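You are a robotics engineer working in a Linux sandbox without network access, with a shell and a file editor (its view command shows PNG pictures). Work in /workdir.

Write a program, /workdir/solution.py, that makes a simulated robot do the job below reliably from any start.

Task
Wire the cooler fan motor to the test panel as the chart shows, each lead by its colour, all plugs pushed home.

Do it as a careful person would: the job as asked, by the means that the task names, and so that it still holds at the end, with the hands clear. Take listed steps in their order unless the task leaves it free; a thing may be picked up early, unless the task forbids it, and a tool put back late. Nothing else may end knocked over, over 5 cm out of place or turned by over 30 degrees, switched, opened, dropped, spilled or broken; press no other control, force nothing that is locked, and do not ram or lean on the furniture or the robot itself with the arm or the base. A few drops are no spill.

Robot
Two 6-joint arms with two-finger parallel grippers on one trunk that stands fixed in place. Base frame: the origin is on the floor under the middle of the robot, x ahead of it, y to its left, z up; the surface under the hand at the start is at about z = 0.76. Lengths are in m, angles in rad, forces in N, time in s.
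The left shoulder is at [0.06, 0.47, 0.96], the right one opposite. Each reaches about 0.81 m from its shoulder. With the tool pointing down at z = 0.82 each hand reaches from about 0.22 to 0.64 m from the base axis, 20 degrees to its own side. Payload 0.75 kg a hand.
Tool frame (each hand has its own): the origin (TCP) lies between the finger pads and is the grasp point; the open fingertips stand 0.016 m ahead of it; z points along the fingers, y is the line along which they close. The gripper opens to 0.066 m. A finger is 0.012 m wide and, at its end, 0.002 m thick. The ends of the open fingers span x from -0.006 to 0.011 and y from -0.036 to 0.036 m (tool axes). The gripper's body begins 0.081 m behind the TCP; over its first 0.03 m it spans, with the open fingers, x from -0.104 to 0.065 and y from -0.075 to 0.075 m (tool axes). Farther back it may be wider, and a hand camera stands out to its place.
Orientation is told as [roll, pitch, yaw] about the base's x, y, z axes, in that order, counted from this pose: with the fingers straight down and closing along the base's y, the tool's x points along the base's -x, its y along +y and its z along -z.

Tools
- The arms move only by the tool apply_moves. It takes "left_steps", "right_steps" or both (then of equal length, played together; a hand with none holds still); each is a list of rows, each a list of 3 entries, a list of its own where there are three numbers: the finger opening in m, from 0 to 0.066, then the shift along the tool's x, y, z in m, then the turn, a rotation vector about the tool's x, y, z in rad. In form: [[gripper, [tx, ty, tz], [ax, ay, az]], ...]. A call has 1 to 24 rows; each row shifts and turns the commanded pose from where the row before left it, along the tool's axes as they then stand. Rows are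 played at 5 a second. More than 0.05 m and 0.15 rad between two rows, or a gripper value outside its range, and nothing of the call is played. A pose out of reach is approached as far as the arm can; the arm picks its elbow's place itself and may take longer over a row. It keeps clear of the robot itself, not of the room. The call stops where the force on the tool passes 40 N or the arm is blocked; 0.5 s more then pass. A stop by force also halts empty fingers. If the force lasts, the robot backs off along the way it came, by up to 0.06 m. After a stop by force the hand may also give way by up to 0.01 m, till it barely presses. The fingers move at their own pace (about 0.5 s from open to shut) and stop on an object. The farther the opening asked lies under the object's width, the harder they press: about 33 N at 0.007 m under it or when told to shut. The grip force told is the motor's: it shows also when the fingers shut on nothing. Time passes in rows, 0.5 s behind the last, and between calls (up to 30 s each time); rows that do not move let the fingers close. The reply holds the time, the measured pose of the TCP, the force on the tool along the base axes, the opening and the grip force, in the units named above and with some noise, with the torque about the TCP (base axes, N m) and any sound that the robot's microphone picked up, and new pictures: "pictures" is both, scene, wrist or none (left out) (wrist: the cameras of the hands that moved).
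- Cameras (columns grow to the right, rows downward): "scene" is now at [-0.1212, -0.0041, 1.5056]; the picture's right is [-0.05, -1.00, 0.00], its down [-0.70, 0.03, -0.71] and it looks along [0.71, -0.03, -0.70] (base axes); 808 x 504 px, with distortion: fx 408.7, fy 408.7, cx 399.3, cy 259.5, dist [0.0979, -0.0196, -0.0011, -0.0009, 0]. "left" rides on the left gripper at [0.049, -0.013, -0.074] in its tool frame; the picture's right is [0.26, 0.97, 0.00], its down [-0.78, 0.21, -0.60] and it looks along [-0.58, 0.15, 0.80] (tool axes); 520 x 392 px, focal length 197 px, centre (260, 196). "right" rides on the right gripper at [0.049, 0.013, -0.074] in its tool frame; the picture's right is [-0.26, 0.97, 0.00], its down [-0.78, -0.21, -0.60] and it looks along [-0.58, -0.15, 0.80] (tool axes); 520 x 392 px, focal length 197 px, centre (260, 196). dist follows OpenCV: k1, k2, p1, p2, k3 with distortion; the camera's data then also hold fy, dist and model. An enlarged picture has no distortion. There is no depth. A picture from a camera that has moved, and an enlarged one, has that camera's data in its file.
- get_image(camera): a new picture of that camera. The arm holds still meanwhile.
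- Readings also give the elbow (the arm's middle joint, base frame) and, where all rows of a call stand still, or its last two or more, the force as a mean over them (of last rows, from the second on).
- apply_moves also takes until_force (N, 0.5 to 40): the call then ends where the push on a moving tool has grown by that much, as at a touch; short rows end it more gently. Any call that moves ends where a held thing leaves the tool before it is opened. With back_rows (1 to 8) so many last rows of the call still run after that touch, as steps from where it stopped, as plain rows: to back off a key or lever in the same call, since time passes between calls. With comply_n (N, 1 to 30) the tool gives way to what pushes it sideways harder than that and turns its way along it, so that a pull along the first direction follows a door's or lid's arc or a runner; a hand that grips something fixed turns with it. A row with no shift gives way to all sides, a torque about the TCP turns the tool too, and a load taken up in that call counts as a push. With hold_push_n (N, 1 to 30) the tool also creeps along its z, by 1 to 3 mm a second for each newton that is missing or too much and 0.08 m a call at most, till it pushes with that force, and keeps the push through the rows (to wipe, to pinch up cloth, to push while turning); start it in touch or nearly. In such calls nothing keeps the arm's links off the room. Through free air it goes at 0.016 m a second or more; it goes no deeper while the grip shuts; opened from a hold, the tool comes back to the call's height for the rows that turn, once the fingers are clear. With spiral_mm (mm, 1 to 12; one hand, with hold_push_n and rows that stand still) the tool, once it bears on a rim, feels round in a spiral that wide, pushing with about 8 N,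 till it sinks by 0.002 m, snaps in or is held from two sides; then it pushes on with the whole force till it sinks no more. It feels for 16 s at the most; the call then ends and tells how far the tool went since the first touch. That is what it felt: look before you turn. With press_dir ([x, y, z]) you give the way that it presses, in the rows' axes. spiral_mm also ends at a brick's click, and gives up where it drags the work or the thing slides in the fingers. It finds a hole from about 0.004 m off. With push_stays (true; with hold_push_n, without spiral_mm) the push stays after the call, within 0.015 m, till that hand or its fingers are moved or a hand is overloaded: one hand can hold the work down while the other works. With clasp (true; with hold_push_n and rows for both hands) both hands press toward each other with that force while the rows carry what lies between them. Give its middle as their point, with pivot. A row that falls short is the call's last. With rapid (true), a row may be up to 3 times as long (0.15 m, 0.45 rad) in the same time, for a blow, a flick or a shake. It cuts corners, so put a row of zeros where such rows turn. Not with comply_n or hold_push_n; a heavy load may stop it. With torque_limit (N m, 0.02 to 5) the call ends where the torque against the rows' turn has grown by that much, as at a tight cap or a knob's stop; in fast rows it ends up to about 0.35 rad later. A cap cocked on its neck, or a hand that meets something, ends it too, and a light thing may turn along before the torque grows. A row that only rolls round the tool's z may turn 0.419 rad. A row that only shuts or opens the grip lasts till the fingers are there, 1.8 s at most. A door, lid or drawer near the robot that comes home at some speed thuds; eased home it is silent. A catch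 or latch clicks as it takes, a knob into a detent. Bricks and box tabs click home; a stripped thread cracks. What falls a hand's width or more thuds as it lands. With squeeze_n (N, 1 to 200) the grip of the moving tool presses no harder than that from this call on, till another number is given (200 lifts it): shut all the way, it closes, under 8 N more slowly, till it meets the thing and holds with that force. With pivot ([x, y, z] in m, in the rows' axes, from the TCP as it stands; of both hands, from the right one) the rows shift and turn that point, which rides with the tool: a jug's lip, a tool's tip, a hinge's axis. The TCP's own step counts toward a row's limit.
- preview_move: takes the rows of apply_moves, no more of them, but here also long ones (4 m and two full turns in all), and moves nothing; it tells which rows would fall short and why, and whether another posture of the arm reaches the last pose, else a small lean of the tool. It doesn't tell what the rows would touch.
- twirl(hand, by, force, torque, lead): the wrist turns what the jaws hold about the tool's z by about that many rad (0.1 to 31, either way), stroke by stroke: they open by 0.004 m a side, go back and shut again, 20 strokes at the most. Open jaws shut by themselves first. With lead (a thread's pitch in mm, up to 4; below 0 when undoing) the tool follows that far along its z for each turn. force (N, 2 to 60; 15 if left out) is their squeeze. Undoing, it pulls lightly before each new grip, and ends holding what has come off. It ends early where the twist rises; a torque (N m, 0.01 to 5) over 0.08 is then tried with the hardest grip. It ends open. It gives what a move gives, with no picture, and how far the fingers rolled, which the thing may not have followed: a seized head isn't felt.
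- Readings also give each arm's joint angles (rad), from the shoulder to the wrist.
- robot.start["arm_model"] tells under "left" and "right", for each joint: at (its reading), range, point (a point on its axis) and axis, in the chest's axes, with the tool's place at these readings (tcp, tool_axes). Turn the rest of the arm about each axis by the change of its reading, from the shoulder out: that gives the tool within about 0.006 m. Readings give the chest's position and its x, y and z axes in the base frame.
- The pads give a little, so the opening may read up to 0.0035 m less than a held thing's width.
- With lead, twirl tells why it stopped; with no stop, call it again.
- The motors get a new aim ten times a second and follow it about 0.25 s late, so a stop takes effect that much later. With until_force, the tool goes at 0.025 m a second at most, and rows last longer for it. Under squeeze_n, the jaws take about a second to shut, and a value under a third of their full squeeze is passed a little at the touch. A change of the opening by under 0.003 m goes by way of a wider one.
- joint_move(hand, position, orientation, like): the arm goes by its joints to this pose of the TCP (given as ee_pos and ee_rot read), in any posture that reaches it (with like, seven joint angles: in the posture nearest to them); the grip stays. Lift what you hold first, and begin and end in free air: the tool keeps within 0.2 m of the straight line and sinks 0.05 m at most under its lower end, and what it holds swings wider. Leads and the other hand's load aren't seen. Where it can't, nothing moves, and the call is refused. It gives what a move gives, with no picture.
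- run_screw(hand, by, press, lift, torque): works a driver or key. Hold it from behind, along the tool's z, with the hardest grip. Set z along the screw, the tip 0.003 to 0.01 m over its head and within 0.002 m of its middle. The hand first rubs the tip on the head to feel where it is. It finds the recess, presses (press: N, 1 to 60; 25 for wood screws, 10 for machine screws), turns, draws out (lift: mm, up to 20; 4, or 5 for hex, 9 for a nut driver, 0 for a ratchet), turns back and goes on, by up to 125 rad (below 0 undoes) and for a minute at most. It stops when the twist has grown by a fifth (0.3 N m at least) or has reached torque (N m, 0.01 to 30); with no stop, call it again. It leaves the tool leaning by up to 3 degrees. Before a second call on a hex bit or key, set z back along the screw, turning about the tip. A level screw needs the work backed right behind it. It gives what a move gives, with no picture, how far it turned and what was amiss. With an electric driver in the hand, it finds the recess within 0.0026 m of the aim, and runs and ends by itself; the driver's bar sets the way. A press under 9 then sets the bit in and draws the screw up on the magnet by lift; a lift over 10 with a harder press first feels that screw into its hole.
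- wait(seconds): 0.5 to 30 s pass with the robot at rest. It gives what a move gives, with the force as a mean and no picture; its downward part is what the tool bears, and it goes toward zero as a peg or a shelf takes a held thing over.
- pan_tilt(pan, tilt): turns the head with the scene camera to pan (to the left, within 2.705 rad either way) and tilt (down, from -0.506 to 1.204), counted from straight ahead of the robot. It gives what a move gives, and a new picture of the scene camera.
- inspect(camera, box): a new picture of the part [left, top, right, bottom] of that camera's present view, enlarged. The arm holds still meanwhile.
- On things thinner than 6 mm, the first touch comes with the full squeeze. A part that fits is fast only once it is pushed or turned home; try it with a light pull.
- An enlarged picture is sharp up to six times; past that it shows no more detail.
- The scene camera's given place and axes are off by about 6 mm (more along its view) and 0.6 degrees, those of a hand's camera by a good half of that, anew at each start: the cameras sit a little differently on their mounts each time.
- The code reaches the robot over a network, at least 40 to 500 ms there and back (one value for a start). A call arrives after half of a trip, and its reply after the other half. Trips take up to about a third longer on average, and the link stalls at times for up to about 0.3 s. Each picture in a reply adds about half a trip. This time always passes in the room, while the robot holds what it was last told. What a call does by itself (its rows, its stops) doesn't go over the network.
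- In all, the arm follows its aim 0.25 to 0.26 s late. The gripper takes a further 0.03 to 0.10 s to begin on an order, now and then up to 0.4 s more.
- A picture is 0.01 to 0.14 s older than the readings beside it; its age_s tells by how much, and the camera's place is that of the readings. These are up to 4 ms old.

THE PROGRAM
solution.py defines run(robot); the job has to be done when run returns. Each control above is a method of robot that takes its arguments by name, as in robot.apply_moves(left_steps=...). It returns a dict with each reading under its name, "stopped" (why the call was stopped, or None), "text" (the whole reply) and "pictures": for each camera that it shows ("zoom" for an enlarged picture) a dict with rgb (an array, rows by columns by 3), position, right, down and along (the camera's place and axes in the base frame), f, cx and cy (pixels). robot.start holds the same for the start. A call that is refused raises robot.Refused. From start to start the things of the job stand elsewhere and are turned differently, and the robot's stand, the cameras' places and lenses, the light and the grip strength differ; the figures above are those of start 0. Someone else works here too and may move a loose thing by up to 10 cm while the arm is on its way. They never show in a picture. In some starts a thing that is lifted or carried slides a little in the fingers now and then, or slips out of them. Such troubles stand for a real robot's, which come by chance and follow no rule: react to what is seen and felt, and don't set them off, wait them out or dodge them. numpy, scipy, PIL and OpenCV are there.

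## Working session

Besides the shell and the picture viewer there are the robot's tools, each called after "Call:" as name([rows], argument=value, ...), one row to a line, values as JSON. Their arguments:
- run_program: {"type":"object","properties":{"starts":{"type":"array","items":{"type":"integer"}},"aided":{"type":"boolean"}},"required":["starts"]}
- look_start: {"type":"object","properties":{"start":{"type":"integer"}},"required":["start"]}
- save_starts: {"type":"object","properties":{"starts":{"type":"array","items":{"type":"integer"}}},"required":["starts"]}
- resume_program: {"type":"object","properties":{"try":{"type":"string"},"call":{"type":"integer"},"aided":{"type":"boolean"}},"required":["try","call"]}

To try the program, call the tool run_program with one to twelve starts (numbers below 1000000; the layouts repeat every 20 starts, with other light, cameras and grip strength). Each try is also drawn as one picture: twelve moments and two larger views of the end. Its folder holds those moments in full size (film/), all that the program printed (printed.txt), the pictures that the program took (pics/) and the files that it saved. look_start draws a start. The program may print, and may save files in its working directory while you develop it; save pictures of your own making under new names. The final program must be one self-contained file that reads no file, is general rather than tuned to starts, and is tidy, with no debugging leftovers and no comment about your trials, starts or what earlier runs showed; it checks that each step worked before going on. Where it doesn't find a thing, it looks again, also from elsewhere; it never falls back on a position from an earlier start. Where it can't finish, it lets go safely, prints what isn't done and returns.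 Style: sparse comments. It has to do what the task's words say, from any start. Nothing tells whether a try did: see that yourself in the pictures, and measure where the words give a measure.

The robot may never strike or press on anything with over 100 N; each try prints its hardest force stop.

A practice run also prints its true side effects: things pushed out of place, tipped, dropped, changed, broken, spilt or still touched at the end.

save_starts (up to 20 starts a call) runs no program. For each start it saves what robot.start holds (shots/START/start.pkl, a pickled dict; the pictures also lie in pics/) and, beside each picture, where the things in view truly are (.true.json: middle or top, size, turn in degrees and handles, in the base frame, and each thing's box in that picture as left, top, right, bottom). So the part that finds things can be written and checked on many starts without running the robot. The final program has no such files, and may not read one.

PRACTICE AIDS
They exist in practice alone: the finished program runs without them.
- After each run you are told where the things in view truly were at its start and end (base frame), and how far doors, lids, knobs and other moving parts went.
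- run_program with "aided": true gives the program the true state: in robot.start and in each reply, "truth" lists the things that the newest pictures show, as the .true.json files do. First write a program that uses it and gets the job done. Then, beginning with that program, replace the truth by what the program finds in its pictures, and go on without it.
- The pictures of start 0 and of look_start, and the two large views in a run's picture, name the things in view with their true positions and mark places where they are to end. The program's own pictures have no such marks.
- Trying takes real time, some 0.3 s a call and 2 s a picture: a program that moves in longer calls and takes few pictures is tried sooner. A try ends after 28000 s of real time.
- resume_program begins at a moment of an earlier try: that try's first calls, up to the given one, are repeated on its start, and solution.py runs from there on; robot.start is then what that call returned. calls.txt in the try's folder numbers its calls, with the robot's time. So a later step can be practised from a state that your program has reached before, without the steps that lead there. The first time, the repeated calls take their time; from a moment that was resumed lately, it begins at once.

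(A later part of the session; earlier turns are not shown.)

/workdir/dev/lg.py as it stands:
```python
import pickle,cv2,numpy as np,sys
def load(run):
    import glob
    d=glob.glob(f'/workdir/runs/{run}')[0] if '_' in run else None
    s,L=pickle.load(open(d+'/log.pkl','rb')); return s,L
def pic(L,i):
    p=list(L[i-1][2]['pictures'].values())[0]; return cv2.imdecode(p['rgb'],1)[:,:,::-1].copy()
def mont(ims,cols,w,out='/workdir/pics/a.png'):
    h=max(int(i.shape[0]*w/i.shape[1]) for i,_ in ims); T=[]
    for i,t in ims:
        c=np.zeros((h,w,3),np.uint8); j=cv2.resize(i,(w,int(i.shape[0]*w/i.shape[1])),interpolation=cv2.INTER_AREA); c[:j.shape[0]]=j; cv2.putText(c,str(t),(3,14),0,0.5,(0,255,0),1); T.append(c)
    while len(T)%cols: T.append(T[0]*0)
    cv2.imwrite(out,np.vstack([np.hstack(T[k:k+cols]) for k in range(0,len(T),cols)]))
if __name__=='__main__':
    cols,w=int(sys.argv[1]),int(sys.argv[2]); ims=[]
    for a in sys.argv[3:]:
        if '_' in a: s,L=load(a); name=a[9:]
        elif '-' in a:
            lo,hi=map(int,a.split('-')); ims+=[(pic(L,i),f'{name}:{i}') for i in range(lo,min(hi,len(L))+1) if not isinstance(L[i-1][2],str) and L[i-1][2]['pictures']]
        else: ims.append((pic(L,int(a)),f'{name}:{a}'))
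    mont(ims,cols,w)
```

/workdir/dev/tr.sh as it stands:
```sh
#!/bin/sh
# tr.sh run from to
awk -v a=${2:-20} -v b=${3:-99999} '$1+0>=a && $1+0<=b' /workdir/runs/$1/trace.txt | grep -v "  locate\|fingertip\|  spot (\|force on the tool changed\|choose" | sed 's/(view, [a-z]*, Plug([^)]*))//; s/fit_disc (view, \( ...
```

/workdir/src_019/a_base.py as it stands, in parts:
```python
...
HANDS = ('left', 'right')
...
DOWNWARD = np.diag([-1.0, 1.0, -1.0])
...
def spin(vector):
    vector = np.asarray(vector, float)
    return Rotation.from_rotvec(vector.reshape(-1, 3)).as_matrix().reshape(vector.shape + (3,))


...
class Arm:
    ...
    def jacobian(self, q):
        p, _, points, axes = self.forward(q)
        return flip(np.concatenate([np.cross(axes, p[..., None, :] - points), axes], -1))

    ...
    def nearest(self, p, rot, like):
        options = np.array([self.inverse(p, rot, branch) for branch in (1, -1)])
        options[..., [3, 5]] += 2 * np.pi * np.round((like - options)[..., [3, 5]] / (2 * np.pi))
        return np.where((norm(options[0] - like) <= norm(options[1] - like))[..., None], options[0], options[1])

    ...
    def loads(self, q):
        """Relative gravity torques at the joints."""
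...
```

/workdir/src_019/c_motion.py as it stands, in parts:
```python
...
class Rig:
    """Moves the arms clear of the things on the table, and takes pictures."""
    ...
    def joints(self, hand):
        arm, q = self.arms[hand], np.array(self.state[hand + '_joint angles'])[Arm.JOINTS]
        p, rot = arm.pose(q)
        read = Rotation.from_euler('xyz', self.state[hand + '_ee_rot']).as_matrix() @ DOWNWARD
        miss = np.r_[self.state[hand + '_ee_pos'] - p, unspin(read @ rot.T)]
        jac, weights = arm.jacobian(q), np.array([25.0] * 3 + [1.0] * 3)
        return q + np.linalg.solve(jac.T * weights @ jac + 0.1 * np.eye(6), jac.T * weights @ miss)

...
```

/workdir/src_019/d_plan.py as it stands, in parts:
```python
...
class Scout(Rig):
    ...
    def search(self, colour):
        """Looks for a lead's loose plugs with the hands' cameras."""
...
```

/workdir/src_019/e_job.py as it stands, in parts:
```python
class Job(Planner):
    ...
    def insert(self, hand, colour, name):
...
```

```bash
cd /workdir; dev/tr.sh 019_start81 66 170 | grep -v "disc\|held_plug" | cut -c1-90
```

```text
 67 tip [-7.1 1.6 -2.1] F [-3.7 6.9 1.6] [90]
 68 tip [-5.4 0.8 -1.3] F [-2.6 7.4 1.5] [90]
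 69 tip [-2.1 0.6 -1.3] F [-4.1 7. 1.7] [90]
 70 tip [0.8 0. -0.9] F [-2.6 7.5 1.7] [90]
 71 tip [1.4 0.3 -1.1] F [-4.4 7.3 2.6] [90]
 72 tip [1.7 -0.5 -0.9] F [-7.4 9.9 2.7] [90]
 73 tip [1.8 -0.8 -1.3] F [-7.7 5.1 4.2] [90]
 74 tip [1.9 -0.9 -1.3] F [-6.6 6.4 5. ] [90]
 75 tip [1.9 -0.9 -1.2] F [-6.4 3.6 3.9] [90]
 76 tip [1.9 -0.9 -1.2] F [-5.9 -0.8 4.1] [90]
 77 tip [1.2 -0.9 -1.6] F [-1.5 0.4 1.6] [90]
 77 push (left, RUN, 0.0000, -0.0010) -> False
 85 tip [-5.2 -0. 2.7] F [0.3 -1.4 -5.3] [91]
 86 tip [-2.8 -0.6 3.8] F [-0.5 0.6 -4.5] [91]
 87 tip [-0.6 -0.1 4.4] F [-0.1 0.6 -2.6] [91]
 88 tip [0.3 -0.6 4.5] F [-3. 4.9 -1.6] [91]
 89 tip [0.2 -1.3 4.7] F [-5.6 6.9 2.1] [91]
 90 tip [0.4 -1.6 4.5] F [-8.6 7.1 3.9] [91]
 91 tip [0.5 -3.2 4.1] F [-6.7 0.5 2.9] [91]
 92 tip [0.3 -3.2 4.1] F [-0.9 -0.7 -3.6] [91]
 92 push (left, RUN, 0.0000, 0.0020) -> False
 99 tip [-5.4 0.9 -3.4] F [-1.3 1. 2.9] [91]
 100 tip [-2.5 2.6 -3.3] F [-0.3 2.9 1.1] [91]
 101 tip [-1.3 1.1 -2.9] F [-3.1 6.3 1.6] [91]
 102 tip [0.2 0.1 -2.7] F [-4.3 7.2 0.8] [91]
 103 tip [0.4 -0.2 -2.8] F [-4.9 8. 0.8] [91]
 104 tip [0.5 -0.3 -2.8] F [-7.6 7. -0.1] [91]
 105 tip [0.5 -0.5 -2.4] F [-9.8 9.1 -0.5] [91]
 106 tip [0.8 -0.7 -1.9] F [-8.8 7. 1.6] [91]
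 107 tip [0.8 -0.7 -1.6] F [-7.4 3.5 2. ] [91]
 108 tip [0.8 -0.8 -1.5] F [-8.5 6.9 3.4] [91]
 109 tip [0.5 -1.2 -1.5] F [-3. 1.6 2.9] [91]
 109 push (left, RUN, 0.0000, -0.0020) -> False
 117 tip [-2.9 -0.2 1.3] F [-2.4 4.9 1.4] [92]
 118 tip [-1. 0.5 -0.6] F [-3.4 6.5 2.1] [92]
 119 tip [1.3 -0.4 -0.4] F [-4.6 9.7 2.7] [92]
 120 tip [1.4 -0.6 -0.2] F [-5.5 10.4 3.1] [92]
 121 tip [1.5 -0.7 -0.3] F [-6.4 6.4 2.2] [92]
 122 tip [1.7 -0.7 -0.2] F [-6.4 1.7 2.2] [92]
 123 tip [1.8 -0.7 -0.2] F [-5.9 -0.7 2.8] [92]
 124 tip [2. -0.7 -0.3] F [-5.5 1.6 2. ] [92]
 125 tip [2.1 -0.7 -0.3] F [-4.7 -2.9 3.1] [92]
 126 tip [4.7 0.1 -0.1] F [-1.6 6.2 0.9] [93]
 126 push (left, RUN, 0.0000, 0.0003) -> False
 127 insert SETBACK the yellow plug did not go into RUN
 127 > recover ()
 127 > lay (left, yellow)
 129 touch_down (left, [0.3919 0.2332 0.7786], R) -> -0.0018
 131 > look ()
 135 TRUTH bla(425,-358,6|90) bla(469,-357,6|90) blu(439,195,6|90) blu(483,198,6|90) red(2
 135 audit () -> None
 135 next_lead () -> yellow
 135 loose_plugs (yellow, ) -> (Plug([397.6 230.7 765.8],[0.87 0.49 -0. ],1.00), Plug([301
 135 > pick (yellow, Plan(0.2 left t21 s0 Plug([397.6 230.7 765.8],[0.87 0.49 -0. ],1.00) 
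 139 STRAYS 32 blocking 0 t>=8 h 38-44
 144 touch_down (left, [0.3928 0.2298 0.7789], R) -> -0.0020
 147 > insert (left, yellow, RUN)
 147 approach (left, RUN) -> (0.0000, [1.3379 0.3999 1.8925 -0.7561 0.8881 1.854 ])
 149 sight (view, 1) -> {N,COM,START}
 155 tip [-4.6 1.5 -1.9] F [1.3 -4. -5.8] [90]
 156 tip [-2.6 2. -0.5] F [-1. 1. -4.7] [90]
 157 tip [0.9 -0.4 2.4] F [-0.3 2.7 -4.2] [90]
 158 tip [1.2 -0.6 2.7] F [-1.6 1.6 -1.7] [90]
 159 tip [1.4 -1.5 2.9] F [-4.3 3.3 -0.2] [90]
 160 tip [1.8 -3.3 3. ] F [-5.2 -1.6 1.7] [90]
 161 tip [1.6 -3. 0.9] F [-3.1 -6.1 0.3] [90]
 162 tip [3. -0.2 -0.4] F [-2.7 -6.6 1.6] [90]
 163 tip [5. 0.3 -0.3] F [-1.2 -5.8 -0.3] [91]
 164 tip [5.6 0.4 -0.1] F [-3.7 -5.7 -1.4] [91]
 165 tip [8.1 0.4 0. ] F [-5.7 0.2 -4.9] [91]
 166 tip [8.2 0.5 0.1] F [-8.4 4. -3.9] [90]
 167 tip [9. 0.6 0.1] F [-9. -0.2 -3. ] [90]
 168 tip [9.6 0.8 0.2] F [-11.2 1.1 -4. ] [90]
 169 tip [10.8 0.8 0.1] F [-13.6 -1.5 -2.9] [90]
 170 tip [12.2 1.4 0.4] F [-12.8 2. -2.5] [90]
```

```bash
cd /workdir; cat > dev/fr.py <<'EOF'
import pickle,sys,glob,numpy as np
sys.path.insert(0,'/workdir'); exec(open('src/a_base.py').read()); exec(open('src/c_motion.py').read())
np.set_printoptions(precision=1,suppress=True,linewidth=200)
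def pose(r,h): return np.array(r[h+'_ee_pos']),Rotation.from_euler('xyz',r[h+'_ee_rot']).as_matrix()@DOWNWARD
class RB:
    pass
def data(d):
    s,l=pickle.load(open(d+'/log.pkl','rb')); rb=RB(); rb.start=s; G=Rig(rb)
    C={h:pose(s,h) for h in HANDS}; Q={h:G.joints(h) for h in HANDS}; out={h:[] for h in HANDS}
    for i,(n,k,r) in enumerate(l):
        if n!='apply_moves' or isinstance(r,str): continue
        h='left' if 'left_steps' in k else 'right'; p,rot=C[h]; G.state=r; q=G.joints(h); arm=G.arms[h]
        cs=[arm.nearest(p,rot,Q[h])]
        for g,t,w in k[h+'_steps']:
            p=p+rot@t; rot=rot@spin(w); cs.append(arm.nearest(p,rot,cs[-1]))
        C[h]=p,rot
        if r['stopped']: C[h]=pose(r,h)
        out[h].append(dict(i=i+1,cs=np.array(cs),q0=Q[h],q=q,rows=len(cs)-1,stopped=bool(r['stopped']),F=np.array(r[h+'_force']),M=np.array(r[h+'_moment']),load=arm.loads(q),jac=arm.jacobian(q),uf='until_force' in k))
        Q[h]=q
    return out
if __name__=='__main__':
  for d in sorted(glob.glob('runs/019_*')):
    D=data(d); pickle.dump(D,open('dev/fr_'+d[5:]+'.pkl','wb'))
    for h in HANDS:
        R=[x for x in D[h] if x['rows']>2 and not x['stopped'] and not x['uf']]
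        o=[]
        for j in range(6):
            S=[x for x in R if abs(x['q'][j]-x['q0'][j])>0.03 and np.all(np.diff(x['cs'][-4:,j])*(x['q'][j]-x['q0'][j])>0)]
            y=np.array([x['cs'][-1,j]-x['q'][j] for x in S])*1e3; sg=np.array([np.sign(x['q'][j]-x['q0'][j]) for x in S]); ld=np.array([x['load'][j] for x in S])
            A=np.c_[sg,np.ones(len(S)),ld]; c=np.linalg.lstsq(A,y,rcond=None)[0]
            o.append('%4.1f %5.1f ±%3.1f'%(c[0],y.mean()-c[0]*sg.mean(),1.48*np.median(abs(y-A@c))))
        print(d[-2:],h[0],' | '.join(o))
EOF
python3 dev/fr.py
```

```text
80 l  0.7   4.3 ±5.2 | 13.3  -4.7 ±3.9 |  5.8  -2.6 ±7.1 |  0.2  -1.9 ±13.1 |  4.6  -2.8 ±6.2 |  1.9   2.4 ±10.2
80 r  0.0  -0.5 ±6.0 | 11.6  -1.0 ±11.7 |  5.6  -6.4 ±7.2 |  0.2   1.8 ±11.0 |  4.9  -1.7 ±7.3 |  2.4  -1.3 ±9.8
81 l -1.0   3.0 ±7.1 | 13.7  -4.4 ±3.8 |  5.6  -5.0 ±7.7 |  0.8   2.9 ±8.5 |  3.9  -1.0 ±6.4 | -1.0  -0.6 ±10.1
81 r -0.3   4.6 ±5.4 |  8.4  -4.0 ±8.3 |  6.5  -2.1 ±5.7 |  0.2  -1.0 ±11.0 |  3.9  -3.4 ±6.9 |  0.3  -0.2 ±10.6
82 l  0.9   1.1 ±9.6 | 11.1  -7.1 ±7.3 |  6.3  -2.5 ±6.3 | -0.2   1.4 ±9.5 |  4.4  -3.8 ±6.4 |  0.8  -1.3 ±10.5
82 r -1.3   2.2 ±8.0 | 11.3  -2.7 ±6.6 |  7.1  -4.0 ±3.5 |  2.9   1.8 ±11.9 |  4.3  -2.8 ±5.9 |  1.1  -0.1 ±8.5
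87 l -1.2  -1.6 ±6.6 | 12.6  -3.8 ±3.9 |  7.3  -4.8 ±4.2 | -1.0   7.1 ±11.8 |  4.8  -0.9 ±4.9 |  0.8  -2.8 ±11.6
87 r -1.5   4.2 ±4.6 | 13.3  -5.7 ±5.6 |  5.6   1.3 ±6.1 |  0.5   1.6 ±9.5 |  4.7  -3.2 ±7.0 |  0.5   0.8 ±9.5
88 l  1.5   0.8 ±4.1 | 11.5  -3.1 ±7.5 |  3.8   0.4 ±3.6 |  5.0  -3.7 ±8.0 |  4.9  -7.5 ±5.7 |  4.8   4.9 ±9.6
88 r -0.5   2.9 ±5.0 | 12.3  -3.4 ±10.7 |  7.3   0.7 ±9.2 |  3.5  -2.4 ±11.8 |  3.6  -2.6 ±8.6 |  2.9   1.3 ±9.5
91 l -0.2   1.1 ±3.7 | 12.9  -6.8 ±4.3 |  7.2  -3.2 ±6.0 |  2.9   2.8 ±10.2 |  2.7  -1.1 ±3.5 |  1.9  -0.7 ±7.2
91 r  0.1  -0.0 ±7.7 | 11.9  -3.8 ±4.4 |  6.8  -7.0 ±6.2 |  2.5   3.5 ±9.2 |  3.6  -1.4 ±7.1 |  1.6  -1.2 ±9.2
92 l  1.1   1.5 ±4.1 | 11.9  -7.1 ±4.4 |  8.3  -1.3 ±8.6 |  3.1   0.8 ±7.7 |  2.9  -5.1 ±6.4 |  3.7  -1.6 ±7.4
92 r -0.9   5.2 ±6.8 | 11.3  -3.5 ±7.6 |  6.4  -6.4 ±4.9 |  0.8  -1.0 ±14.5 |  5.9   0.8 ±7.1 |  1.7   1.0 ±11.1
97 l  0.9  -0.1 ±5.0 | 12.6  -7.5 ±5.9 |  7.9   2.3 ±6.7 |  1.8   2.3 ±8.5 |  4.9  -6.0 ±6.6 |  4.6  -1.8 ±13.2
97 r  0.2   2.7 ±5.2 | 11.5  -9.2 ±6.2 |  5.1   3.9 ±11.8 |  2.6   2.8 ±10.0 |  3.1  -2.6 ±6.7 |  2.3   0.3 ±5.8
98 l  1.7   1.7 ±5.7 | 12.0  -6.5 ±4.6 |  7.5  -3.3 ±6.1 |  0.5   3.3 ±13.0 |  3.5  -2.7 ±6.9 |  2.4  -4.5 ±14.9
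98 r  0.5   2.9 ±5.0 | 12.1  -6.5 ±6.1 |  7.5  -4.5 ±5.4 | -0.0   2.5 ±11.2 |  5.4  -1.5 ±3.9 | -0.5   0.7 ±8.9
99 l  1.1   0.6 ±6.8 | 11.2  -5.1 ±7.8 |  5.9  -4.6 ±5.7 |  2.0   4.6 ±8.2 |  5.2  -1.2 ±6.6 |  3.1  -3.4 ±7.4
99 r  0.3   2.2 ±6.8 | 10.9  -1.7 ±10.6 |  8.5  -5.8 ±6.1 | -0.3   3.9 ±12.2 |  4.4   1.0 ±5.2 | -1.7  -0.5 ±13.0
```

```bash
cd /workdir; cat > dev/fr2.py <<'EOF'
import pickle,sys,numpy as np
np.set_printoptions(precision=0,suppress=True,linewidth=200,formatter={'float':lambda v:'%5.0f'%v})
D=pickle.load(open('dev/fr_start%s.pkl'%sys.argv[1],'rb')); a,b=int(sys.argv[2]),int(sys.argv[3])
for h in D:
  for x in D[h]:
    if a<=x['i']<=b:
        tau=x['jac'].T@np.r_[x['F'],x['M']]
        print('%3d'%x['i'],x['rows'],'dc',1e3*(x['cs'][-1]-x['cs'][0]),'dq',1e3*(x['q']-x['q0']),'lag',1e3*(x['cs'][-1]-x['q']),'tau*10',-10*tau[:3])
EOF
python3 dev/fr2.py 81 39 70; python3 dev/fr2.py 81 78 89
```

```text
Traceback (most recent call last):
  File "/workdir/dev/fr2.py", line 3, in <module>
    D=pickle.load(open('dev/fr_start%s.pkl'%sys.argv[1],'rb')); a,b=int(sys.argv[2]),int(sys.argv[3])
                  ~~~~^^^^^^^^^^^^^^^^^^^^^^^^^^^^^^^^^^^^^^^
FileNotFoundError: [Errno 2] No such file or directory: 'dev/fr_start81.pkl'
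Traceback (most recent call last):
  File "/workdir/dev/fr2.py", line 3, in <module>
    D=pickle.load(open('dev/fr_start%s.pkl'%sys.argv[1],'rb')); a,b=int(sys.argv[2]),int(sys.argv[3])
                  ~~~~^^^^^^^^^^^^^^^^^^^^^^^^^^^^^^^^^^^^^^^
FileNotFoundError: [Errno 2] No such file or directory: 'dev/fr_start81.pkl'
```

```bash
cd /workdir; sed -i 's/fr_start%s/fr_019_start%s/' dev/fr2.py; python3 dev/fr2.py 81 39 70; python3 dev/fr2.py 81 78 89
```

```text
 39 13 dc [  -27   159  -478   293  -314  -847] dq [  -24   171  -475   288  -300  -835] lag [   -1     2    -4    11   -14   -10] tau*10 [    5    -4   -23]
 41 5 dc [  -80    67   -43   259   -66  -254] dq [  -82    62   -35   256   -76  -255] lag [    1     8   -12    14    -4    -9] tau*10 [    4    -3   -23]
 43 2 dc [   -2    15   -16   -58    12    45] dq [   -1    19   -21   -48    12    37] lag [    0     4    -7     4    -5    -0] tau*10 [    6    -3   -21]
 45 2 dc [  -22   -24    25    17   -16   -38] dq [  -22     1    16     0   -19   -24] lag [    1   -22     2    21    -2   -14] tau*10 [   -7    -9    22]
 46 2 dc [   -4    -1   -15     6    14   -12] dq [   -3    -3     1     6     4   -13] lag [   -0   -20   -14    20     7   -12] tau*10 [   -0   -21    -7]
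 47 2 dc [    1     4    16    -2   -10    -1] dq [   -0    -0    -1     3     1    -1] lag [    1   -15     3    15    -3   -12] tau*10 [   -6     1    25]
 48 5 dc [   75   -26    49   -11    10    84] dq [   75   -23    51   -11     9    83] lag [    1   -18     1    15    -2   -11] tau*10 [   -6    -6    24]
 49 3 dc [  -37    33   -59    14    -6   -37] dq [  -32    11   -54    14     4   -36] lag [   -4     4    -4    16   -12   -12] tau*10 [    3    -6   -27]
 51 2 dc [  -17    11    -8   -30    -8    -0] dq [  -21     9    -3   -21   -15    -6] lag [   -0     5    -8     7    -4    -6] tau*10 [    5    -2   -24]
 53 2 dc [  -17   -26    14    10     3   -23] dq [  -15     0     6    -0    -4   -14] lag [   -2   -21     0    17     2   -15] tau*10 [  -13    -8    21]
 54 2 dc [   -5    -1   -10     4     8   -10] dq [   -3    -0    -0     3     8    -9] lag [   -3   -21    -9    18     2   -16] tau*10 [    2   -21    -7]
 55 2 dc [   -3     3   -17     5    12   -11] dq [   -4    -1   -18     7    15   -13] lag [   -3   -17    -8    16    -1   -13] tau*10 [    1   -17   -14]
 56 2 dc [   -5     5    -6     0    -1    -5] dq [   -8    -0    -8     1     1    -9] lag [    0   -11    -6    15    -4    -9] tau*10 [   -4   -16   -16]
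 57 2 dc [   -6     7    -2    -2    -7    -3] dq [   -1     0    -0     0    -2    -1] lag [   -4    -4    -7    13    -9   -10] tau*10 [   -4   -10   -13]
 58 2 dc [  -10     5     1    -5    -7     2] dq [    0     0    -0     2    -7    -1] lag [  -14     1    -6     7   -10    -7] tau*10 [  -10    -3   -26]
 59 2 dc [  -12     2     7    -6   -10     3] dq [   -1    -0     4    -1   -16     6] lag [  -25     3    -2     2    -4   -10] tau*10 [  -21    13     9]
 60 2 dc [   23   -18     3    13     6    -4] dq [   -0     0    -0     1     6    -6] lag [   -2   -16     1    14    -4    -9] tau*10 [   -1   -10    -0]
 61 5 dc [   74   -27    57   -16     8    81] dq [   70   -23    57   -13    -2    80] lag [    2   -20     0    11     6    -8] tau*10 [   -2   -10    24]
 62 2 dc [  -18    38   -41     4     5   -11] dq [  -16    11   -29     4    11   -13] lag [   -0     7   -11    11     1    -6] tau*10 [    2    -6   -31]
 64 2 dc [  -20    10   -18    16    -7   -28] dq [  -19     9   -14    10    -3   -15] lag [   -1     8   -16    18    -3   -18] tau*10 [    7    -7   -29]
 66 2 dc [  -23    -2    21     5   -11   -34] dq [  -23     1     6     8    -9   -37] lag [   -1     5    -1    15    -5   -15] tau*10 [   -1     5    12]
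 67 2 dc [   -5     3    -9     2     4    -7] dq [   -3     0     0     2    -1    -7] lag [   -3     8   -10    15    -0   -16] tau*10 [   -0    -4   -26]
 68 2 dc [   -4     3   -10     3     5    -8] dq [   -4     1    -6     3     3    -7] lag [   -4    10   -14    14     2   -17] tau*10 [    5    -3   -25]
 69 2 dc [   -5     3    -7     2     2    -7] dq [   -7     4    -7     2     1    -9] lag [   -1    10   -14    15     3   -15] tau*10 [   -2    -3   -25]
 70 2 dc [   -5     3    -7     1     2    -7] dq [   -6     3    -8     2     3    -7] lag [   -1     9   -13    14     3   -15] tau*10 [    6    -2   -24]
 78 5 dc [   73   -49    53   -11    -0    74] dq [   70   -26    56   -17    -7    79] lag [    2   -18    -3    15     2    -9] tau*10 [   -3    -6    25]
 79 2 dc [  -11    24   -30   -12    -2    22] dq [   -8    -0   -17    -6     3    20] lag [   -1     7   -17     9    -3    -6] tau*10 [    2    -1   -15]
 81 2 dc [  -22    12   -21    14    -4   -44] dq [  -22     7   -19    10    -5   -36] lag [   -1    11   -19    13    -2   -15] tau*10 [    5    -4   -25]
 83 2 dc [   -1   -33    34   -24    -5    21] dq [   -1    -0    11   -22    -4    14] lag [   -2   -22     5    11    -4    -8] tau*10 [   -7    -8    21]
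 84 2 dc [  -16     3   -20    13     8   -28] dq [  -13    -0    -4    10     4   -22] lag [   -4   -19   -11    13     0   -14] tau*10 [   -2   -23   -10]
 85 2 dc [   -6     1    -1     0    -1    -6] dq [   -8    -1    -2     2    -0   -11] lag [   -2   -18   -10    12    -1   -10] tau*10 [   -2   -21    -8]
 86 2 dc [   -6     4    -4     0    -1    -6] dq [   -6    -0    -4     2    -1    -7] lag [   -2   -14   -10    10    -1    -8] tau*10 [   -1   -20   -14]
 87 2 dc [   -6     4    -2    -1    -4    -5] dq [   -5    -1    -1    -1    -1    -2] lag [   -3    -9   -11    11    -5   -11] tau*10 [    1   -14   -10]
 88 2 dc [   -6     6    -3    -1    -5    -4] dq [   -2    -0    -0     1    -4    -3] lag [   -6    -2   -14     9    -5   -11] tau*10 [   -0   -17   -27]
 89 2 dc [   -9     4     0    -3    -6    -0] dq [   -1    -0    -1     4    -2    -2] lag [  -14     2   -12     1    -9   -10] tau*10 [   -6    -5   -29]
```

```bash
cd /workdir; cat > dev/fr3.py <<'EOF'
import pickle,glob,numpy as np
np.set_printoptions(precision=1,suppress=True,linewidth=200)
Fs=np.arange(0,17,1.0)*1e-3
tot=[]
for f in sorted(glob.glob('dev/fr_019*.pkl')):
    D=pickle.load(open(f,'rb'))
    for h in D:
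        lag=np.zeros((len(Fs),6)); E=[]; ok=False; R=D[h]
        for k,x in enumerate(R):
            l0=lag.copy()
            for d in np.diff(x['cs'],axis=0): lag=np.clip(lag+d,-Fs[:,None],Fs[:,None])
            pred=x['cs'][-1]-x['cs'][0]-(lag-l0); dq=x['q']-x['q0']
            look=k+1<len(R) and R[k+1]['i']>x['i']+1
            if ok and look and not x['stopped'] and np.abs(dq).max()<0.12 and x['rows']>=2: E.append(np.minimum(np.abs(pred-dq),0.012))
            ok=not x['stopped'] and (x['rows']>2 or look)
        if len(E)>3: E=np.array(E); tot.append(E); print(f[-6:-4],h[0],len(E),Fs[E.mean(0).argmin(0)]*1e3,E.mean(0).min(0)*1e3)
E=np.vstack(tot); print(E.mean(0).T*1e3)
EOF
python3 dev/fr3.py
```

```text
80 l 15 [ 1. 16.  8.  0.  3.  0.] [2.3 2.8 5.  6.7 5.9 7.3]
80 r 8 [1. 0. 5. 7. 4. 0.] [1.9 2.1 4.2 3.9 2.8 5.1]
81 l 13 [ 2. 14.  6.  5.  1.  4.] [2.4 1.8 3.9 3.6 4.2 4.8]
81 r 9 [ 2.  0.  5. 10.  2.  8.] [2.4 2.1 3.4 5.7 2.2 6.8]
82 l 5 [0. 0. 5. 2. 5. 0.] [1.8 2.4 3.7 2.8 2.1 3.7]
82 r 10 [ 1. 16.  5.  5.  3.  5.] [2.  2.8 4.2 3.6 4.8 4.9]
87 l 5 [ 5.  0.  6.  3.  0. 11.] [2.5 3.4 2.1 4.8 4.7 3.9]
87 r 8 [5. 0. 7. 5. 5. 3.] [1.1 3.7 4.9 2.9 3.  3.7]
88 l 8 [ 2. 14.  8.  4.  3.  3.] [1.9 3.5 4.3 2.8 6.4 5.7]
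88 r 10 [1. 0. 6. 4. 0. 0.] [1.8 2.7 3.6 3.1 1.9 4.6]
91 l 7 [ 3. 13.  9.  2.  5.  4.] [1.  3.4 4.3 4.2 4.9 2.1]
91 r 10 [3. 0. 8. 4. 3. 3.] [1.5 2.6 4.2 3.8 3.3 4.9]
92 l 15 [ 3. 16.  6.  6.  4.  1.] [1.5 2.9 4.9 5.4 4.8 6.1]
92 r 8 [ 3. 13.  3.  2.  2.  1.] [1.9 2.3 3.  1.8 4.3 3. ]
97 l 6 [0. 0. 7. 0. 3. 0.] [1.2 2.7 3.4 4.6 2.8 6.1]
97 r 5 [ 3. 12. 10.  6.  0.  3.] [1.  2.9 4.9 3.  4.9 5. ]
98 l 9 [ 3. 11.  5.  4.  4.  3.] [2.3 1.9 3.4 3.9 4.  4.2]
98 r 6 [0. 0. 5. 3. 4. 6.] [1.4 2.  3.1 3.6 2.2 3.5]
99 l 8 [ 4. 13.  6.  5.  4.  5.] [1.5 2.5 2.  3.2 3.8 2.6]
99 r 7 [0. 0. 6. 5. 2. 7.] [0.8 1.8 3.6 2.7 2.7 3.2]
[[2.6 2.2 1.9 1.9 2.1 2.4 2.6 2.9 3.  3.2 3.3 3.5 3.6 3.6 3.6 3.7 3.7]
 [4.  4.  4.  4.  4.  4.  3.9 3.8 3.7 3.6 3.4 3.2 3.  2.9 2.8 2.8 2.9]
 [6.2 5.9 5.5 5.1 4.6 4.3 4.1 4.2 4.3 4.7 5.1 5.5 5.9 6.2 6.4 6.6 6.7]
 [5.7 5.1 4.7 4.4 4.3 4.4 4.8 5.2 5.6 6.  6.3 6.6 6.8 6.9 6.9 7.  7. ]
 [5.1 4.7 4.3 4.2 4.3 4.7 5.1 5.5 5.9 6.2 6.5 6.7 6.9 7.  7.1 7.2 7.2]
 [5.7 5.4 5.3 5.1 5.1 5.2 5.4 5.7 5.8 6.  6.2 6.3 6.4 6.5 6.6 6.7 6.7]]
```

```bash
cd /workdir; dev/tr.sh 019_start80 58 142 | grep -v "TRUTH" | cut -c1-100 | awk '{ if ($2=="tip") {printf "%s ", $0; if (++n%2==0) print ""} else {if (n%2) print ""; n=0; print} }'
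```

```text
 58 ! None snap 
 58 tip [14.2 0.8 -0.2] F [-16.8 5.4 2. ] [91]  59 tip [14. 0.3 -0.2] F [-4.2 3.8 6.1] [91] 
 59 push (left, RUN, 0.0000, 0.0003) -> True
 61 > look ()
 65 audit () -> None
 65 next_lead () -> yellow
 65 loose_plugs (yellow, ) -> (Plug([350.3 63.8 765.8],[0.61 -0.8 -0.01],0.99))
 65 > pick (yellow, Plan(8.6 left t36 s24 Plug([350.3 63.8 765.8],[0.61 -0.8 -0.01],0.99) OUT))
 70 touch_down (left, [0.3439 0.0668 0.7794], R) -> -0.0010
 73 held_plug -> Plug([3. -0.1 12.5],[-0.81 -0. 0.59],0.90)
 73 > insert (left, yellow, OUT)
 73 approach (left, OUT) -> (-0.6981, [1.2155 0.9214 1.1781 -1.4432 0.4787 2.5333])
 75 sight (view, 1) -> {IN,L,OUT}
 77 held_plug -> Plug([3.4 0.7 13.9],[-0.81 -0.02 0.58],0.92)
 77 disc [0.4481 -0.1372 0.802 ] 0.0080) -> ([0.4481 -0.137 0.8023], 0.5500)
 79 held_plug -> Plug([3.2 1.1 14.5],[-0.82 -0.03 0.57],0.78)
 79 disc [0.4482 -0.1372 0.802 ] 0.0040) -> ([0.4481 -0.1368 0.8019], 0.5250)
 81 tip [-5.8 0.7 -2.3] F [-0.1 0. -1.7] [87]  82 tip [-3.9 -0.1 0.1] F [-1.8 5. -1.3] [87] 
 83 tip [-0.9 -1.7 4.3] F [-3. 7.4 -0.3] [87]  84 tip [1.8 -0.3 5.2] F [-3.5 8. 2.9] [88] 
 85 tip [3. -0.4 6.4] F [-1.7 1.9 0.4] [88] 
 85 push (left, OUT, -0.6981, 0.0003) -> False
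 88 held_plug -> Plug([2.4 0.9 15.7],[-0.83 -0.02 0.56],0.82)
 88 disc [0.4481 -0.1371 0.802 ] 0.0080) -> ([0.4481 -0.1372 0.8026], 0.3250)
 90 held_plug -> Plug([2.1 1. 17.3],[-0.85 -0.02 0.53],0.88)
 90 disc [0.4487 -0.1372 0.802 ] 0.0040) -> ([0.4487 -0.1373 0.8017], 0.3750)
 92 tip [-4.8 -0.7 1. ] F [-4.4 10.5 3.5] [86]  93 tip [-2. -0.2 1.4] F [-4.2 9.4 4.6] [86] 
 94 tip [0.2 0.4 0.6] F [-4.3 9.7 3.7] [86]  95 tip [1.8 -0.6 1.5] F [-4.4 10.8 3.8] [86] 
 96 tip [6. 1.1 0.5] F [-3.8 7.1 3.5] [86]  97 tip [6.8 0.5 -0.5] F [-5.1 11. 3.8] [86] 
 98 tip [7.8 0. -0.4] F [-5.8 8.4 3. ] [86]  99 tip [9.8 0. -0.4] F [-8.5 11.5 4. ] [86] 
 100 tip [12.2 0.1 -0.5] F [-8.5 11.2 3. ] [86]  101 tip [12.6 -0.1 -0.6] F [-10.7 14.1 3.9] [86] 
 102 tip [12.7 0. -0.8] F [-11.4 11. 4.4] [85]  103 tip [13.5 0.4 -0.7] F [-14.9 12.1 5.7] [85] 
 104 tip [13.8 0.4 -0.8] F [-15.5 8.4 6.2] [86]  105 tip [14.3 0.6 -1. ] F [-19.3 15.1 6.1] [85] 
 106 tip [13.7 -0.2 -1. ] F [9.1 -19.9 -5. ] [86] 
 106 > regrip (left, OUT)
 109 tip [9.9 0.9 -1.5] F [-2.4 -1.7 0.1] [90]  110 tip [10. 0.8 -0.8] F [-6.1 1.4 1.6] [88] 
 111 tip [10.8 1.5 -0.6] F [-6.2 -3.9 -1. ] [87]  112 tip [11.1 1.5 -0.6] F [-7. -5. 2.] [88] 
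 113 tip [11.2 1.9 -0.6] F [-14.1 4.4 0.4] [87] 
 114 ! stopped in row 2 (left hand): the arm was blocked; the commanded pose is now the measured one
 114 tip [11.6 1.2 0.1] F [2. -7.3 0.2] [87]  115 tip [11.7 1.2 0.2] F [-3.5 5.9 4. ] [87] 
 115 push (left, OUT, -0.6981, 0.0008) -> False
 118 held_plug -> Plug([0.2 1.5 21.3],[-0.75 -0.02 0.66],0.66)
 118 disc [0.4486 -0.1372 0.802 ] 0.0080) -> ([0.4486 -0.1368 0.8023], 0.4500)
 120 held_plug -> Plug([0.3 1.3 20.7],[-0.75 -0.02 0.66],0.64)
 120 disc [0.4488 -0.1369 0.802 ] 0.0040) -> ([0.4488 -0.1366 0.8021], 0.4000)
 122 tip [-4.9 0. -1.6] F [-4.3 8.8 4.6] [81]  123 tip [-1.8 0.7 -0.8] F [-3.6 8.7 3.6] [81] 
 124 tip [-0.2 0. -0.2] F [-4. 9.7 4.4] [81]  125 tip [1.8 -1.4 -0.8] F [-5.7 10.9 3. ] [81] 
 126 tip [1.9 -1.4 -0.8] F [-3.3 4.1 2.5] [81]  127 tip [2.1 -1.7 -1.2] F [-1.4 -2.5 0.4] [80] 
 128 tip [2.3 -1.4 -2.1] F [-3.2 -4.4 1.4] [81]  129 tip [2.3 -1.2 -2.1] F [-1.9 -6.7 -0.3] [81] 
 130 tip [2.1 -0.1 -4.5] F [0.3 -9.6 -1.2] [80]  131 tip [2.1 0.8 -5.2] F [-2.1 -3.2 -2.3] [80] 
 132 tip [1.8 0.3 -5.1] F [-3. 8.5 1.3] [80] 
 132 push (left, OUT, -0.6981, -0.0010) -> False
 135 held_plug -> Plug([0.6 1.2 20.4],[-0.74 -0.01 0.67],0.60)
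 135 disc [0.4489 -0.1368 0.802 ] 0.0080) -> ([0.4489 -0.1369 0.8021], 0.4750)
 137 held_plug -> Plug([0.8 1.1 19.6],[-0.74 -0. 0.67],0.75)
 137 disc [0.4489 -0.1369 0.802 ] 0.0040) -> ([0.4489 -0.1367 0.8018], 0.5500)
 139 tip [-7. -1.7 4.7] F [-2.6 7.1 4.6] [89]  140 tip [-6.6 -2.4 4. ] F [-2.8 8.8 3.4] [89] 
 140 push (left, OUT, -0.6981, 0.0020) -> False
```

```bash
cd /workdir; cat > dev/pc.py <<'EOF'
import glob,re
rows=[]
for f in sorted(glob.glob('runs/01[689]_*/trace.txt'))+sorted(glob.glob('runs/02*/trace.txt')):
    cur=None
    for L in open(f):
        m=re.search(r'^ *(\d+) > pick \((\w+), Plan\(([\d.]+) (\w+) t(-?\d+) s(-?\d+) Plug\(\[([^]]*)\],\[([^]]*)\].*\) (.*)\)\)',L)
        if m: cur=dict(run=f[5:8]+':'+f.split('start')[1][:3].strip('/'),i=m[1],col=m[2][:3],cost=float(m[3]),h=m[4][0],t=m[5],s=m[6],sock=m[9],p='',roll=None,sb='',pos=' '.join('%.0f'%float(v) for v in m[7].split()[:2])); rows.append(cur)
        m=re.search(r' push \(\w+, [^,]*, ([-\d.]+),.*-> (\w+)',L)
        if m and cur: cur['p']+=m[2][0]; cur['roll']=round(float(m[1])*57.3)
        if 'SETBACK' in L and cur and not cur['sb']: cur['sb']=L.split('SETBACK')[1].strip()[:40]
        if '> look' in L: cur=None
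for r in sorted(rows,key=lambda r:-r['cost'])[:42]: print(r['run'],r['i'],r['col'],r['cost'],r['h'],'t'+r['t'],'s'+r['s'],r['pos'],r['sock'],r['roll'],r['p'],r['sb'])
import numpy as np
for lo,hi in((0,1),(1,2),(2,3.5),(3.5,6),(6,12)):
    R=[r for r in rows if lo<=r['cost']<hi and r['p']]
    print(lo,hi,len(R),'first',np.mean([r['p'][0]=='T' for r in R]).round(2),'ever',np.mean(['T' in r['p'] for r in R]).round(2))
EOF
python3 dev/pc.py
```

```text
018:69 59 yel 18.5 l t26 s36 294 59 OUT -30 T 
016:49 60 yel 13.3 l t31 s36 295 59 OUT -30 FFFT 
018:64 239 yel 12.3 l t26 s0 417 -29 None None  
018:64 176 yel 8.7 r t26 s36 312 76 OUT None  the yellow plug is not where it was seen
019:80 65 yel 8.6 l t36 s24 350 64 OUT -40 FFFFF the yellow plug sits badly in the finger
018:64 167 yel 6.2 r t26 s24 312 76 OUT None  the yellow plug is not where it was seen
019:87 144 blu 6.2 r t36 s36 380 -32 2.5 uF 0 T 
019:87 223 bla 6.1 l t10 s0 345 87 COM 10 T 
019:98 243 bla 6.1 l t26 s36 330 132 COM 0 FFT 
016:45 690 yel 6.0 l t26 s-24 356 82 OUT None  the fingers did not close on the yellow 
016:44 105 blu 5.8 l t36 s-12 439 142 START None  the fingers came down on something
016:44 117 blu 5.8 l t36 s-12 439 142 START None  the fingers came down on something
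016:44 129 blu 5.8 l t36 s-12 439 142 START None  the fingers came down on something
016:44 141 blu 5.8 l t36 s-12 439 142 START None  the fingers came down on something
016:45 608 yel 5.8 l t36 s0 364 31 OUT None  the fingers came down on something
018:65 88 yel 5.8 l t26 s0 355 24 OUT -30 T 
016:44 153 blu 5.7 l t36 s-12 438 142 START None  the fingers came down on something
016:44 165 blu 5.7 l t36 s-12 438 142 START None  the fingers came down on something
016:44 177 blu 5.7 l t36 s-12 438 142 START None  the fingers came down on something
016:45 620 yel 5.7 l t36 s0 363 32 OUT None  the fingers came down on something
016:56 786 yel 5.7 r t21 s24 284 -33 OUT None  the fingers did not close on the yellow 
019:88 158 blu 5.3 r t26 s24 368 -47 2.5 uF 0 T 
018:76 142 blu 5.2 r t26 s-12 244 -141 2.5 uF 0 T 
016:43 286 red 5.0 r t26 s36 270 -266 IN 0 FT 
018:63 256 red 5.0 r t26 s36 266 -267 IN 10 T 
016:44 375 blu 4.8 l t36 s12 413 125 START None  the left arm did not get through
018:62 84 yel 4.6 r t21 s24 270 -160 OUT 0 T 
018:63 178 bla 4.5 r t26 s0 407 -273 N 20 T 
018:64 76 blu 4.4 r t26 s36 405 -38 2.5 uF 0 T 
016:45 226 yel 4.3 l t36 s-36 298 58 OUT None  the fingers did not close on the yellow 
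016:44 358 blu 4.2 l t26 s36 400 125 START None  the fingers did not close on the blue pl
019:87 65 yel 4.1 r t21 s24 324 26 OUT 0 T 
019:92 376 bla 3.7 r t31 s0 567 -287 N 30 T 
018:70 151 blu 3.6 r t26 s-24 254 -86 2.5 uF 0 T 
016:45 488 bla 3.5 l t36 s0 359 177 COM 0 T 
016:49 177 blu 3.5 r t26 s36 279 -99 2.5 uF 0 T 
016:56 879 yel 3.5 r t26 s0 268 -24 OUT None  the yellow plug is not where it was seen
016:56 887 yel 3.5 r t26 s0 268 -24 OUT None  the yellow plug is not where it was seen
018:70 233 bla 3.5 l t21 s0 274 81 COM 0 T 
018:65 75 yel 3.4 r t26 s36 355 24 OUT None  the fingers came down on something
018:64 124 yel 3.3 l t16 s12 449 217 RUN 0 T 
018:65 243 bla 3.3 l t26 s0 344 121 COM -10 T 
0 1 114 first 0.91 ever 0.97
1 2 82 first 0.9 ever 0.96
2 3.5 23 first 1.0 ever 1.0
3.5 6 14 first 0.93 ever 1.0
6 12 4 first 0.5 ever 0.75
```

```bash
cd /workdir; cat > dev/tt.sh <<'EOF'
#!/bin/sh
/workdir/dev/tr.sh $1 $2 $3 | grep -v "TRUTH\|audit\|next_lead\|> look\|approach\|sight\|> recover" | sed 's/disc \[[^]]*\] [0-9.]*) -> (\[[^]]*\],/disc/; s/held_plug -> Plug/held/' | cut -c1-${W:-100} | awk '{ if ($2=="tip"||$2=="held"||$2=="disc"||$2 ~ /^held/) {printf "%s ", $0; if (++n%3==0) print ""} else {if (n%3) print ""; n=0; print} }'
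EOF
chmod +x dev/tt.sh; dev/tt.sh 019_start92 60 152; dev/tt.sh 019_start92 298 362
```

```text
 64 loose_plugs (yellow, ) -> (Plug([385.6 -25. 765.8],[0.26 -0.97 -0. ],1.00))
 64 > pick (yellow, Plan(2.0 right t26 s24 Plug([385.6 -25. 765.8],[0.26 -0.97 -0. ],1.00) OUT))
 71 touch_down (right, [0.3807 -0.0198 0.7792], R) -> 0.0008
 74 held([3.1 -0.2 17.2],[-0.9 -0.04 0.44],0.99) 
 74 > insert (right, yellow, OUT)
 78 held([3.2 -0.1 18.7],[-0.91 -0.04 0.41],1.00)  78 disc 0.9000)  80 held([3.4 -0.3 18.1],[-0.91 -0.04 0.42],1.00) 
 80 disc 1.0000)  82 tip [-4.8 -1.4 -1.6] F [1. 1.2 -3.3] [89]  83 tip [-3.5 -1.1 0.2] F [-1.3 -1.8 -3.3] [89] 
 84 tip [-0.2 1. 4. ] F [-3.3 -4.3 -0.9] [89]  85 tip [2.2 0.4 4.6] F [-3.5 -3.5 -0.1] [89]  86 tip [2.4 0.9 4.3] F [-6. -7.7 3.5] [89] 
 87 tip [2.4 3.2 2.7] F [-5.9 -4.7 3.5] [89]  88 tip [2.5 3. 1. ] F [-6.4 -2.4 2.6] [91]  89 tip [2.6 2.3 -0.1] F [-2.9 4.5 2.2] [93] 
 90 tip [2.8 1.6 -1.3] F [-2.3 7.5 2.4] [94]  91 tip [6. -1.9 -2.8] F [-0.8 9.3 0.5] [93]  92 tip [6.1 -1.9 -2.9] F [-1.3 6.2 -1.5] [93] 
 93 tip [6.6 -2.2 -3. ] F [-5.7 3.2 -1.7] [93]  94 tip [9. -2.8 -1.4] F [-8.8 0. -4.1] [90]  95 tip [10. -2.8 -0. ] F [-13.8 -6.1 -1.5] [87] 
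 96 tip [10.3 -2.7 0.4] F [-15.6 -8.5 -0.9] [86]  97 tip [10. -2.1 0.5] F [5.4 10.8 -2.3] [87] 
 97 > regrip (right, OUT)
 99 regrip SETBACK the fingers did not close on the yellow plug alone
 99 push SETBACK the fingers did not close on the yellow plug alone
 99 insert SETBACK the fingers did not close on the yellow plug alone
 105 loose_plugs (yellow, ) -> ()
 105 > search (yellow)
 107 loose_plugs (yellow, (view)) -> ()
 109 loose_plugs (yellow, (view)) -> ()
 111 loose_plugs (yellow, (view)) -> ()
 114 loose_plugs (yellow, (view)) -> ()
 116 loose_plugs (yellow, (view)) -> ()
 118 loose_plugs (yellow, (view)) -> ()
 119 > unplug (RUN)
 122 socketed (view, RUN) -> Plug([436.2 229.7 801.6],[1. 0.01 -0. ],1.00)
 124 socketed (view, RUN) -> Plug([437.5 227.8 802.2],[1. 0.01 0.01],1.00)
 127 tip [16.6 2.5 0.1] F [-2.9 4.8 -0.3] [92]  128 tip [16.6 2.6 0.1] F [0.3 2.9 -1.4] [92]  129 tip [16.5 2.6 0.2] F [5.1 0.1 -3.1] [92] 
 130 tip [16.5 2.8 0.2] F [7. 1. -0.7] [92]  131 tip [16.3 2.7 0.4] F [9. 1.6 -1.7] [92]  132 tip [16.2 2.8 0.5] F [13.7 0.2 -0.2] [92] 
 133 tip [16. 3. 0.6] F [13.9 0.4 2.2] [92]  134 tip [15.2 2.9 0.5] F [15.9 0.4 2.4] [92]  135 tip [10.4 2.8 0.3] F [13.4 1.1 5.2] [92] 
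 136 ! None pop 
 136 tip [-14.6 -23.3 -4.4] F [1.8 -4. 1.2] [95]  137 tip [-15. -22.2 -5. ] F [-1.4 1.6 -0.2] [95] 
 137 pull (left, RUN) -> True
 139 held([4.1 -2.7 12.8],[-0.94 0.03 0.34],1.00) 
 139 > hang (left, yellow, RUN, 0.0300)
 146 > insert (left, yellow, RUN)
 150 held([8.2 -2.9 14.3],[-0.97 0.02 0.24],0.92) 
 150 insert SETBACK the yellow plug sits badly in the fingers
 150 > lay (left, yellow)
 298 touch_down (left, [0.3989 -0.018 0.7794], R) -> 0.0044
 301 held([4.1 -3.4 16.5],[-0.85 0. 0.53],0.92) 
 301 > insert (left, blue, 2.5 uF)
 306 held([5.3 -2.8 16.3],[-0.84 0. 0.54],0.90)  306 disc 0.8000)  308 held([5.3 -2.8 16.2],[-0.83 0.01 0.55],1.00) 
 308 disc 0.8500)  310 tip [-6.4 1.9 -3.5] F [3. -4.2 -4.8] [90]  311 tip [-5. 1.5 -0.5] F [-1.6 2.4 -3. ] [90] 
 312 tip [-2.1 -0.4 4.2] F [-2.3 4.7 -1.6] [90]  313 tip [1.5 0.2 6.9] F [-4.7 6. 0.5] [90]  314 tip [1.5 0.1 6.8] F [1.5 -3.6 -3.7] [90] 
 314 push (left, 2.5 uF, -0.1745, 0.0003) -> False
 317 held([5.3 -3.1 15.8],[-0.83 0.01 0.56],0.88)  317 disc 0.6250)  319 held([5.1 -3.2 15.5],[-0.84 0.01 0.55],0.92) 
 319 disc 0.5750)  321 tip [-5.3 0.5 -0. ] F [-7.9 10.2 1.6] [89]  322 tip [-4. -0. 0.8] F [-8.6 10.1 1.6] [89] 
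 323 tip [-2.2 0.4 0.5] F [-8. 10.1 1.2] [89]  324 tip [1.3 -0.1 0.7] F [-7.2 10. 1.8] [89]  325 tip [1.7 -0.4 0.3] F [-10.2 11.4 2.1] [89] 
 326 tip [2.2 -0.2 0.2] F [-12.6 13.1 2.7] [89]  327 tip [2.4 -0.1 0.1] F [-12.6 10. 2.9] [89]  328 tip [2.5 -0.2 0.1] F [-12.9 10.7 2.9] [89] 
 329 tip [2.6 -0.1 0.1] F [-16.7 15.5 2.9] [89]  330 tip [2.6 -0.2 0.1] F [-12.2 9.1 2.7] [89]  331 tip [3.5 1.1 0.5] F [-5.5 7. 0.3] [89] 
 331 push (left, 2.5 uF, -0.1745, 0.0008) -> False
 334 held([4.9 -2.9 16.1],[-0.84 0.02 0.55],0.95)  334 disc 0.7000)  336 held([5.3 -2.8 15.6],[-0.83 0.02 0.55],0.91) 
 336 disc 0.5000)  338 tip [-4.4 0.2 -2.4] F [-5. 6.4 3.3] [91]  339 tip [-2.1 0.1 -2.3] F [-8.2 9.7 2.3] [91] 
 340 tip [-0.1 -0.4 -1.3] F [-7.3 10.1 0.9] [91]  341 tip [1.6 -0.4 -0.8] F [-9.6 10.5 3.4] [90]  342 tip [1.8 -0.7 -0.8] F [-12.6 13.6 4.1] [90] 
 343 tip [2.1 -0.9 -1. ] F [-9.3 7. 4.1] [90]  344 tip [2.2 -0.9 -1. ] F [-9.6 5.6 4.9] [90]  345 tip [2.2 -0.9 -1. ] F [-9.4 5. 5.6] [91] 
 346 tip [2.3 -0.9 -1. ] F [-8.7 3. 4.7] [91]  347 tip [2.2 -1. -1. ] F [-10.9 5.3 4.6] [91]  348 tip [2. -0.6 -0.8] F [-10.2 12.1 2.7] [91] 
 348 push (left, 2.5 uF, -0.1745, -0.0010) -> False
 351 held([5.3 -2.8 16.6],[-0.84 0.02 0.54],0.93)  351 disc 0.7250)  353 held([5.3 -2.9 16.3],[-0.84 0.02 0.54],0.95) 
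 353 disc 0.4500)  355 tip [-5. -0.4 2.4] F [-7.4 8.1 3.5] [90]  356 tip [-3.2 -0.6 3. ] F [-7.3 8.6 1.3] [90] 
 357 tip [-0.7 -0.9 1.7] F [-8.6 8.6 2.2] [90]  358 tip [1.6 0.1 1.5] F [-7.7 8.6 2.3] [90]  359 tip [2.2 -0.6 -0.4] F [-11.5 12. 2.8] [89] 
 360 tip [2.5 -0.4 -0.5] F [-3.5 1.8 1.9] [89]  361 tip [3.3 0.6 -0.5] F [-5.8 4.5 0.9] [89]  362 tip [4.7 0.8 -0.2] F [-10.4 7.3 -2.9] [89] 
```

```bash
cd /workdir; python3 dev/lg.py 3 520 019_start92 80 103 107 150 308 319; python3 - <<'EOF'
import pickle,numpy as np
s,l=pickle.load(open('/workdir/runs/019_start92/log.pkl','rb'))
for i in range(94,105):
    n,k,r=l[i]
    print(i+1,n,r.get('right_gripper_width'),r.get('right_force'),[(t['centre'],t['tilt']) for t in r.get('truth',[]) if t['name']=='yellow banana plug'])
EOF
```

```text
95 apply_moves 0.0098 [-14.4, -4.5, -1.5] [([0.43, -0.07, 0.803], 87), ([0.429, 0.236, 0.802], 90)]
96 apply_moves 0.0098 [-16.5, -6.7, -0.9] [([0.43, -0.07, 0.804], 86), ([0.429, 0.236, 0.802], 90)]
97 apply_moves 0.0098 [6.6, 10.1, -2.3] [([0.43, -0.07, 0.803], 87), ([0.429, 0.236, 0.802], 90)]
98 apply_moves 0.0147 [5.2, 9.3, -1.7] [([0.43, -0.068, 0.801], 93), ([0.429, 0.236, 0.802], 90)]
99 apply_moves 0.0001 [3.5, 6.9, -2.8] [([0.43, -0.069, 0.799], 99), ([0.429, 0.236, 0.802], 90)]
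100 apply_moves 0.0259 [5.3, 9.5, -3.0] [([0.43, -0.068, 0.8], 96), ([0.429, 0.236, 0.802], 90)]
101 apply_moves 0.0259 [0.7, 0.2, -6.2] [([0.43, -0.068, 0.8], 96), ([0.429, 0.236, 0.802], 90)]
102 apply_moves 0.0259 [-1.0, 1.0, -4.6] [([0.43, -0.068, 0.8], 96), ([0.429, 0.236, 0.802], 90)]
103 inspect None None [([0.43, -0.068, 0.8], 96), ([0.429, 0.236, 0.802], 90)]
104 inspect None None [([0.43, -0.068, 0.8], 96), ([0.429, 0.236, 0.802], 90)]
105 inspect None None [([0.43, -0.068, 0.8], 96), ([0.429, 0.236, 0.802], 90)]
```

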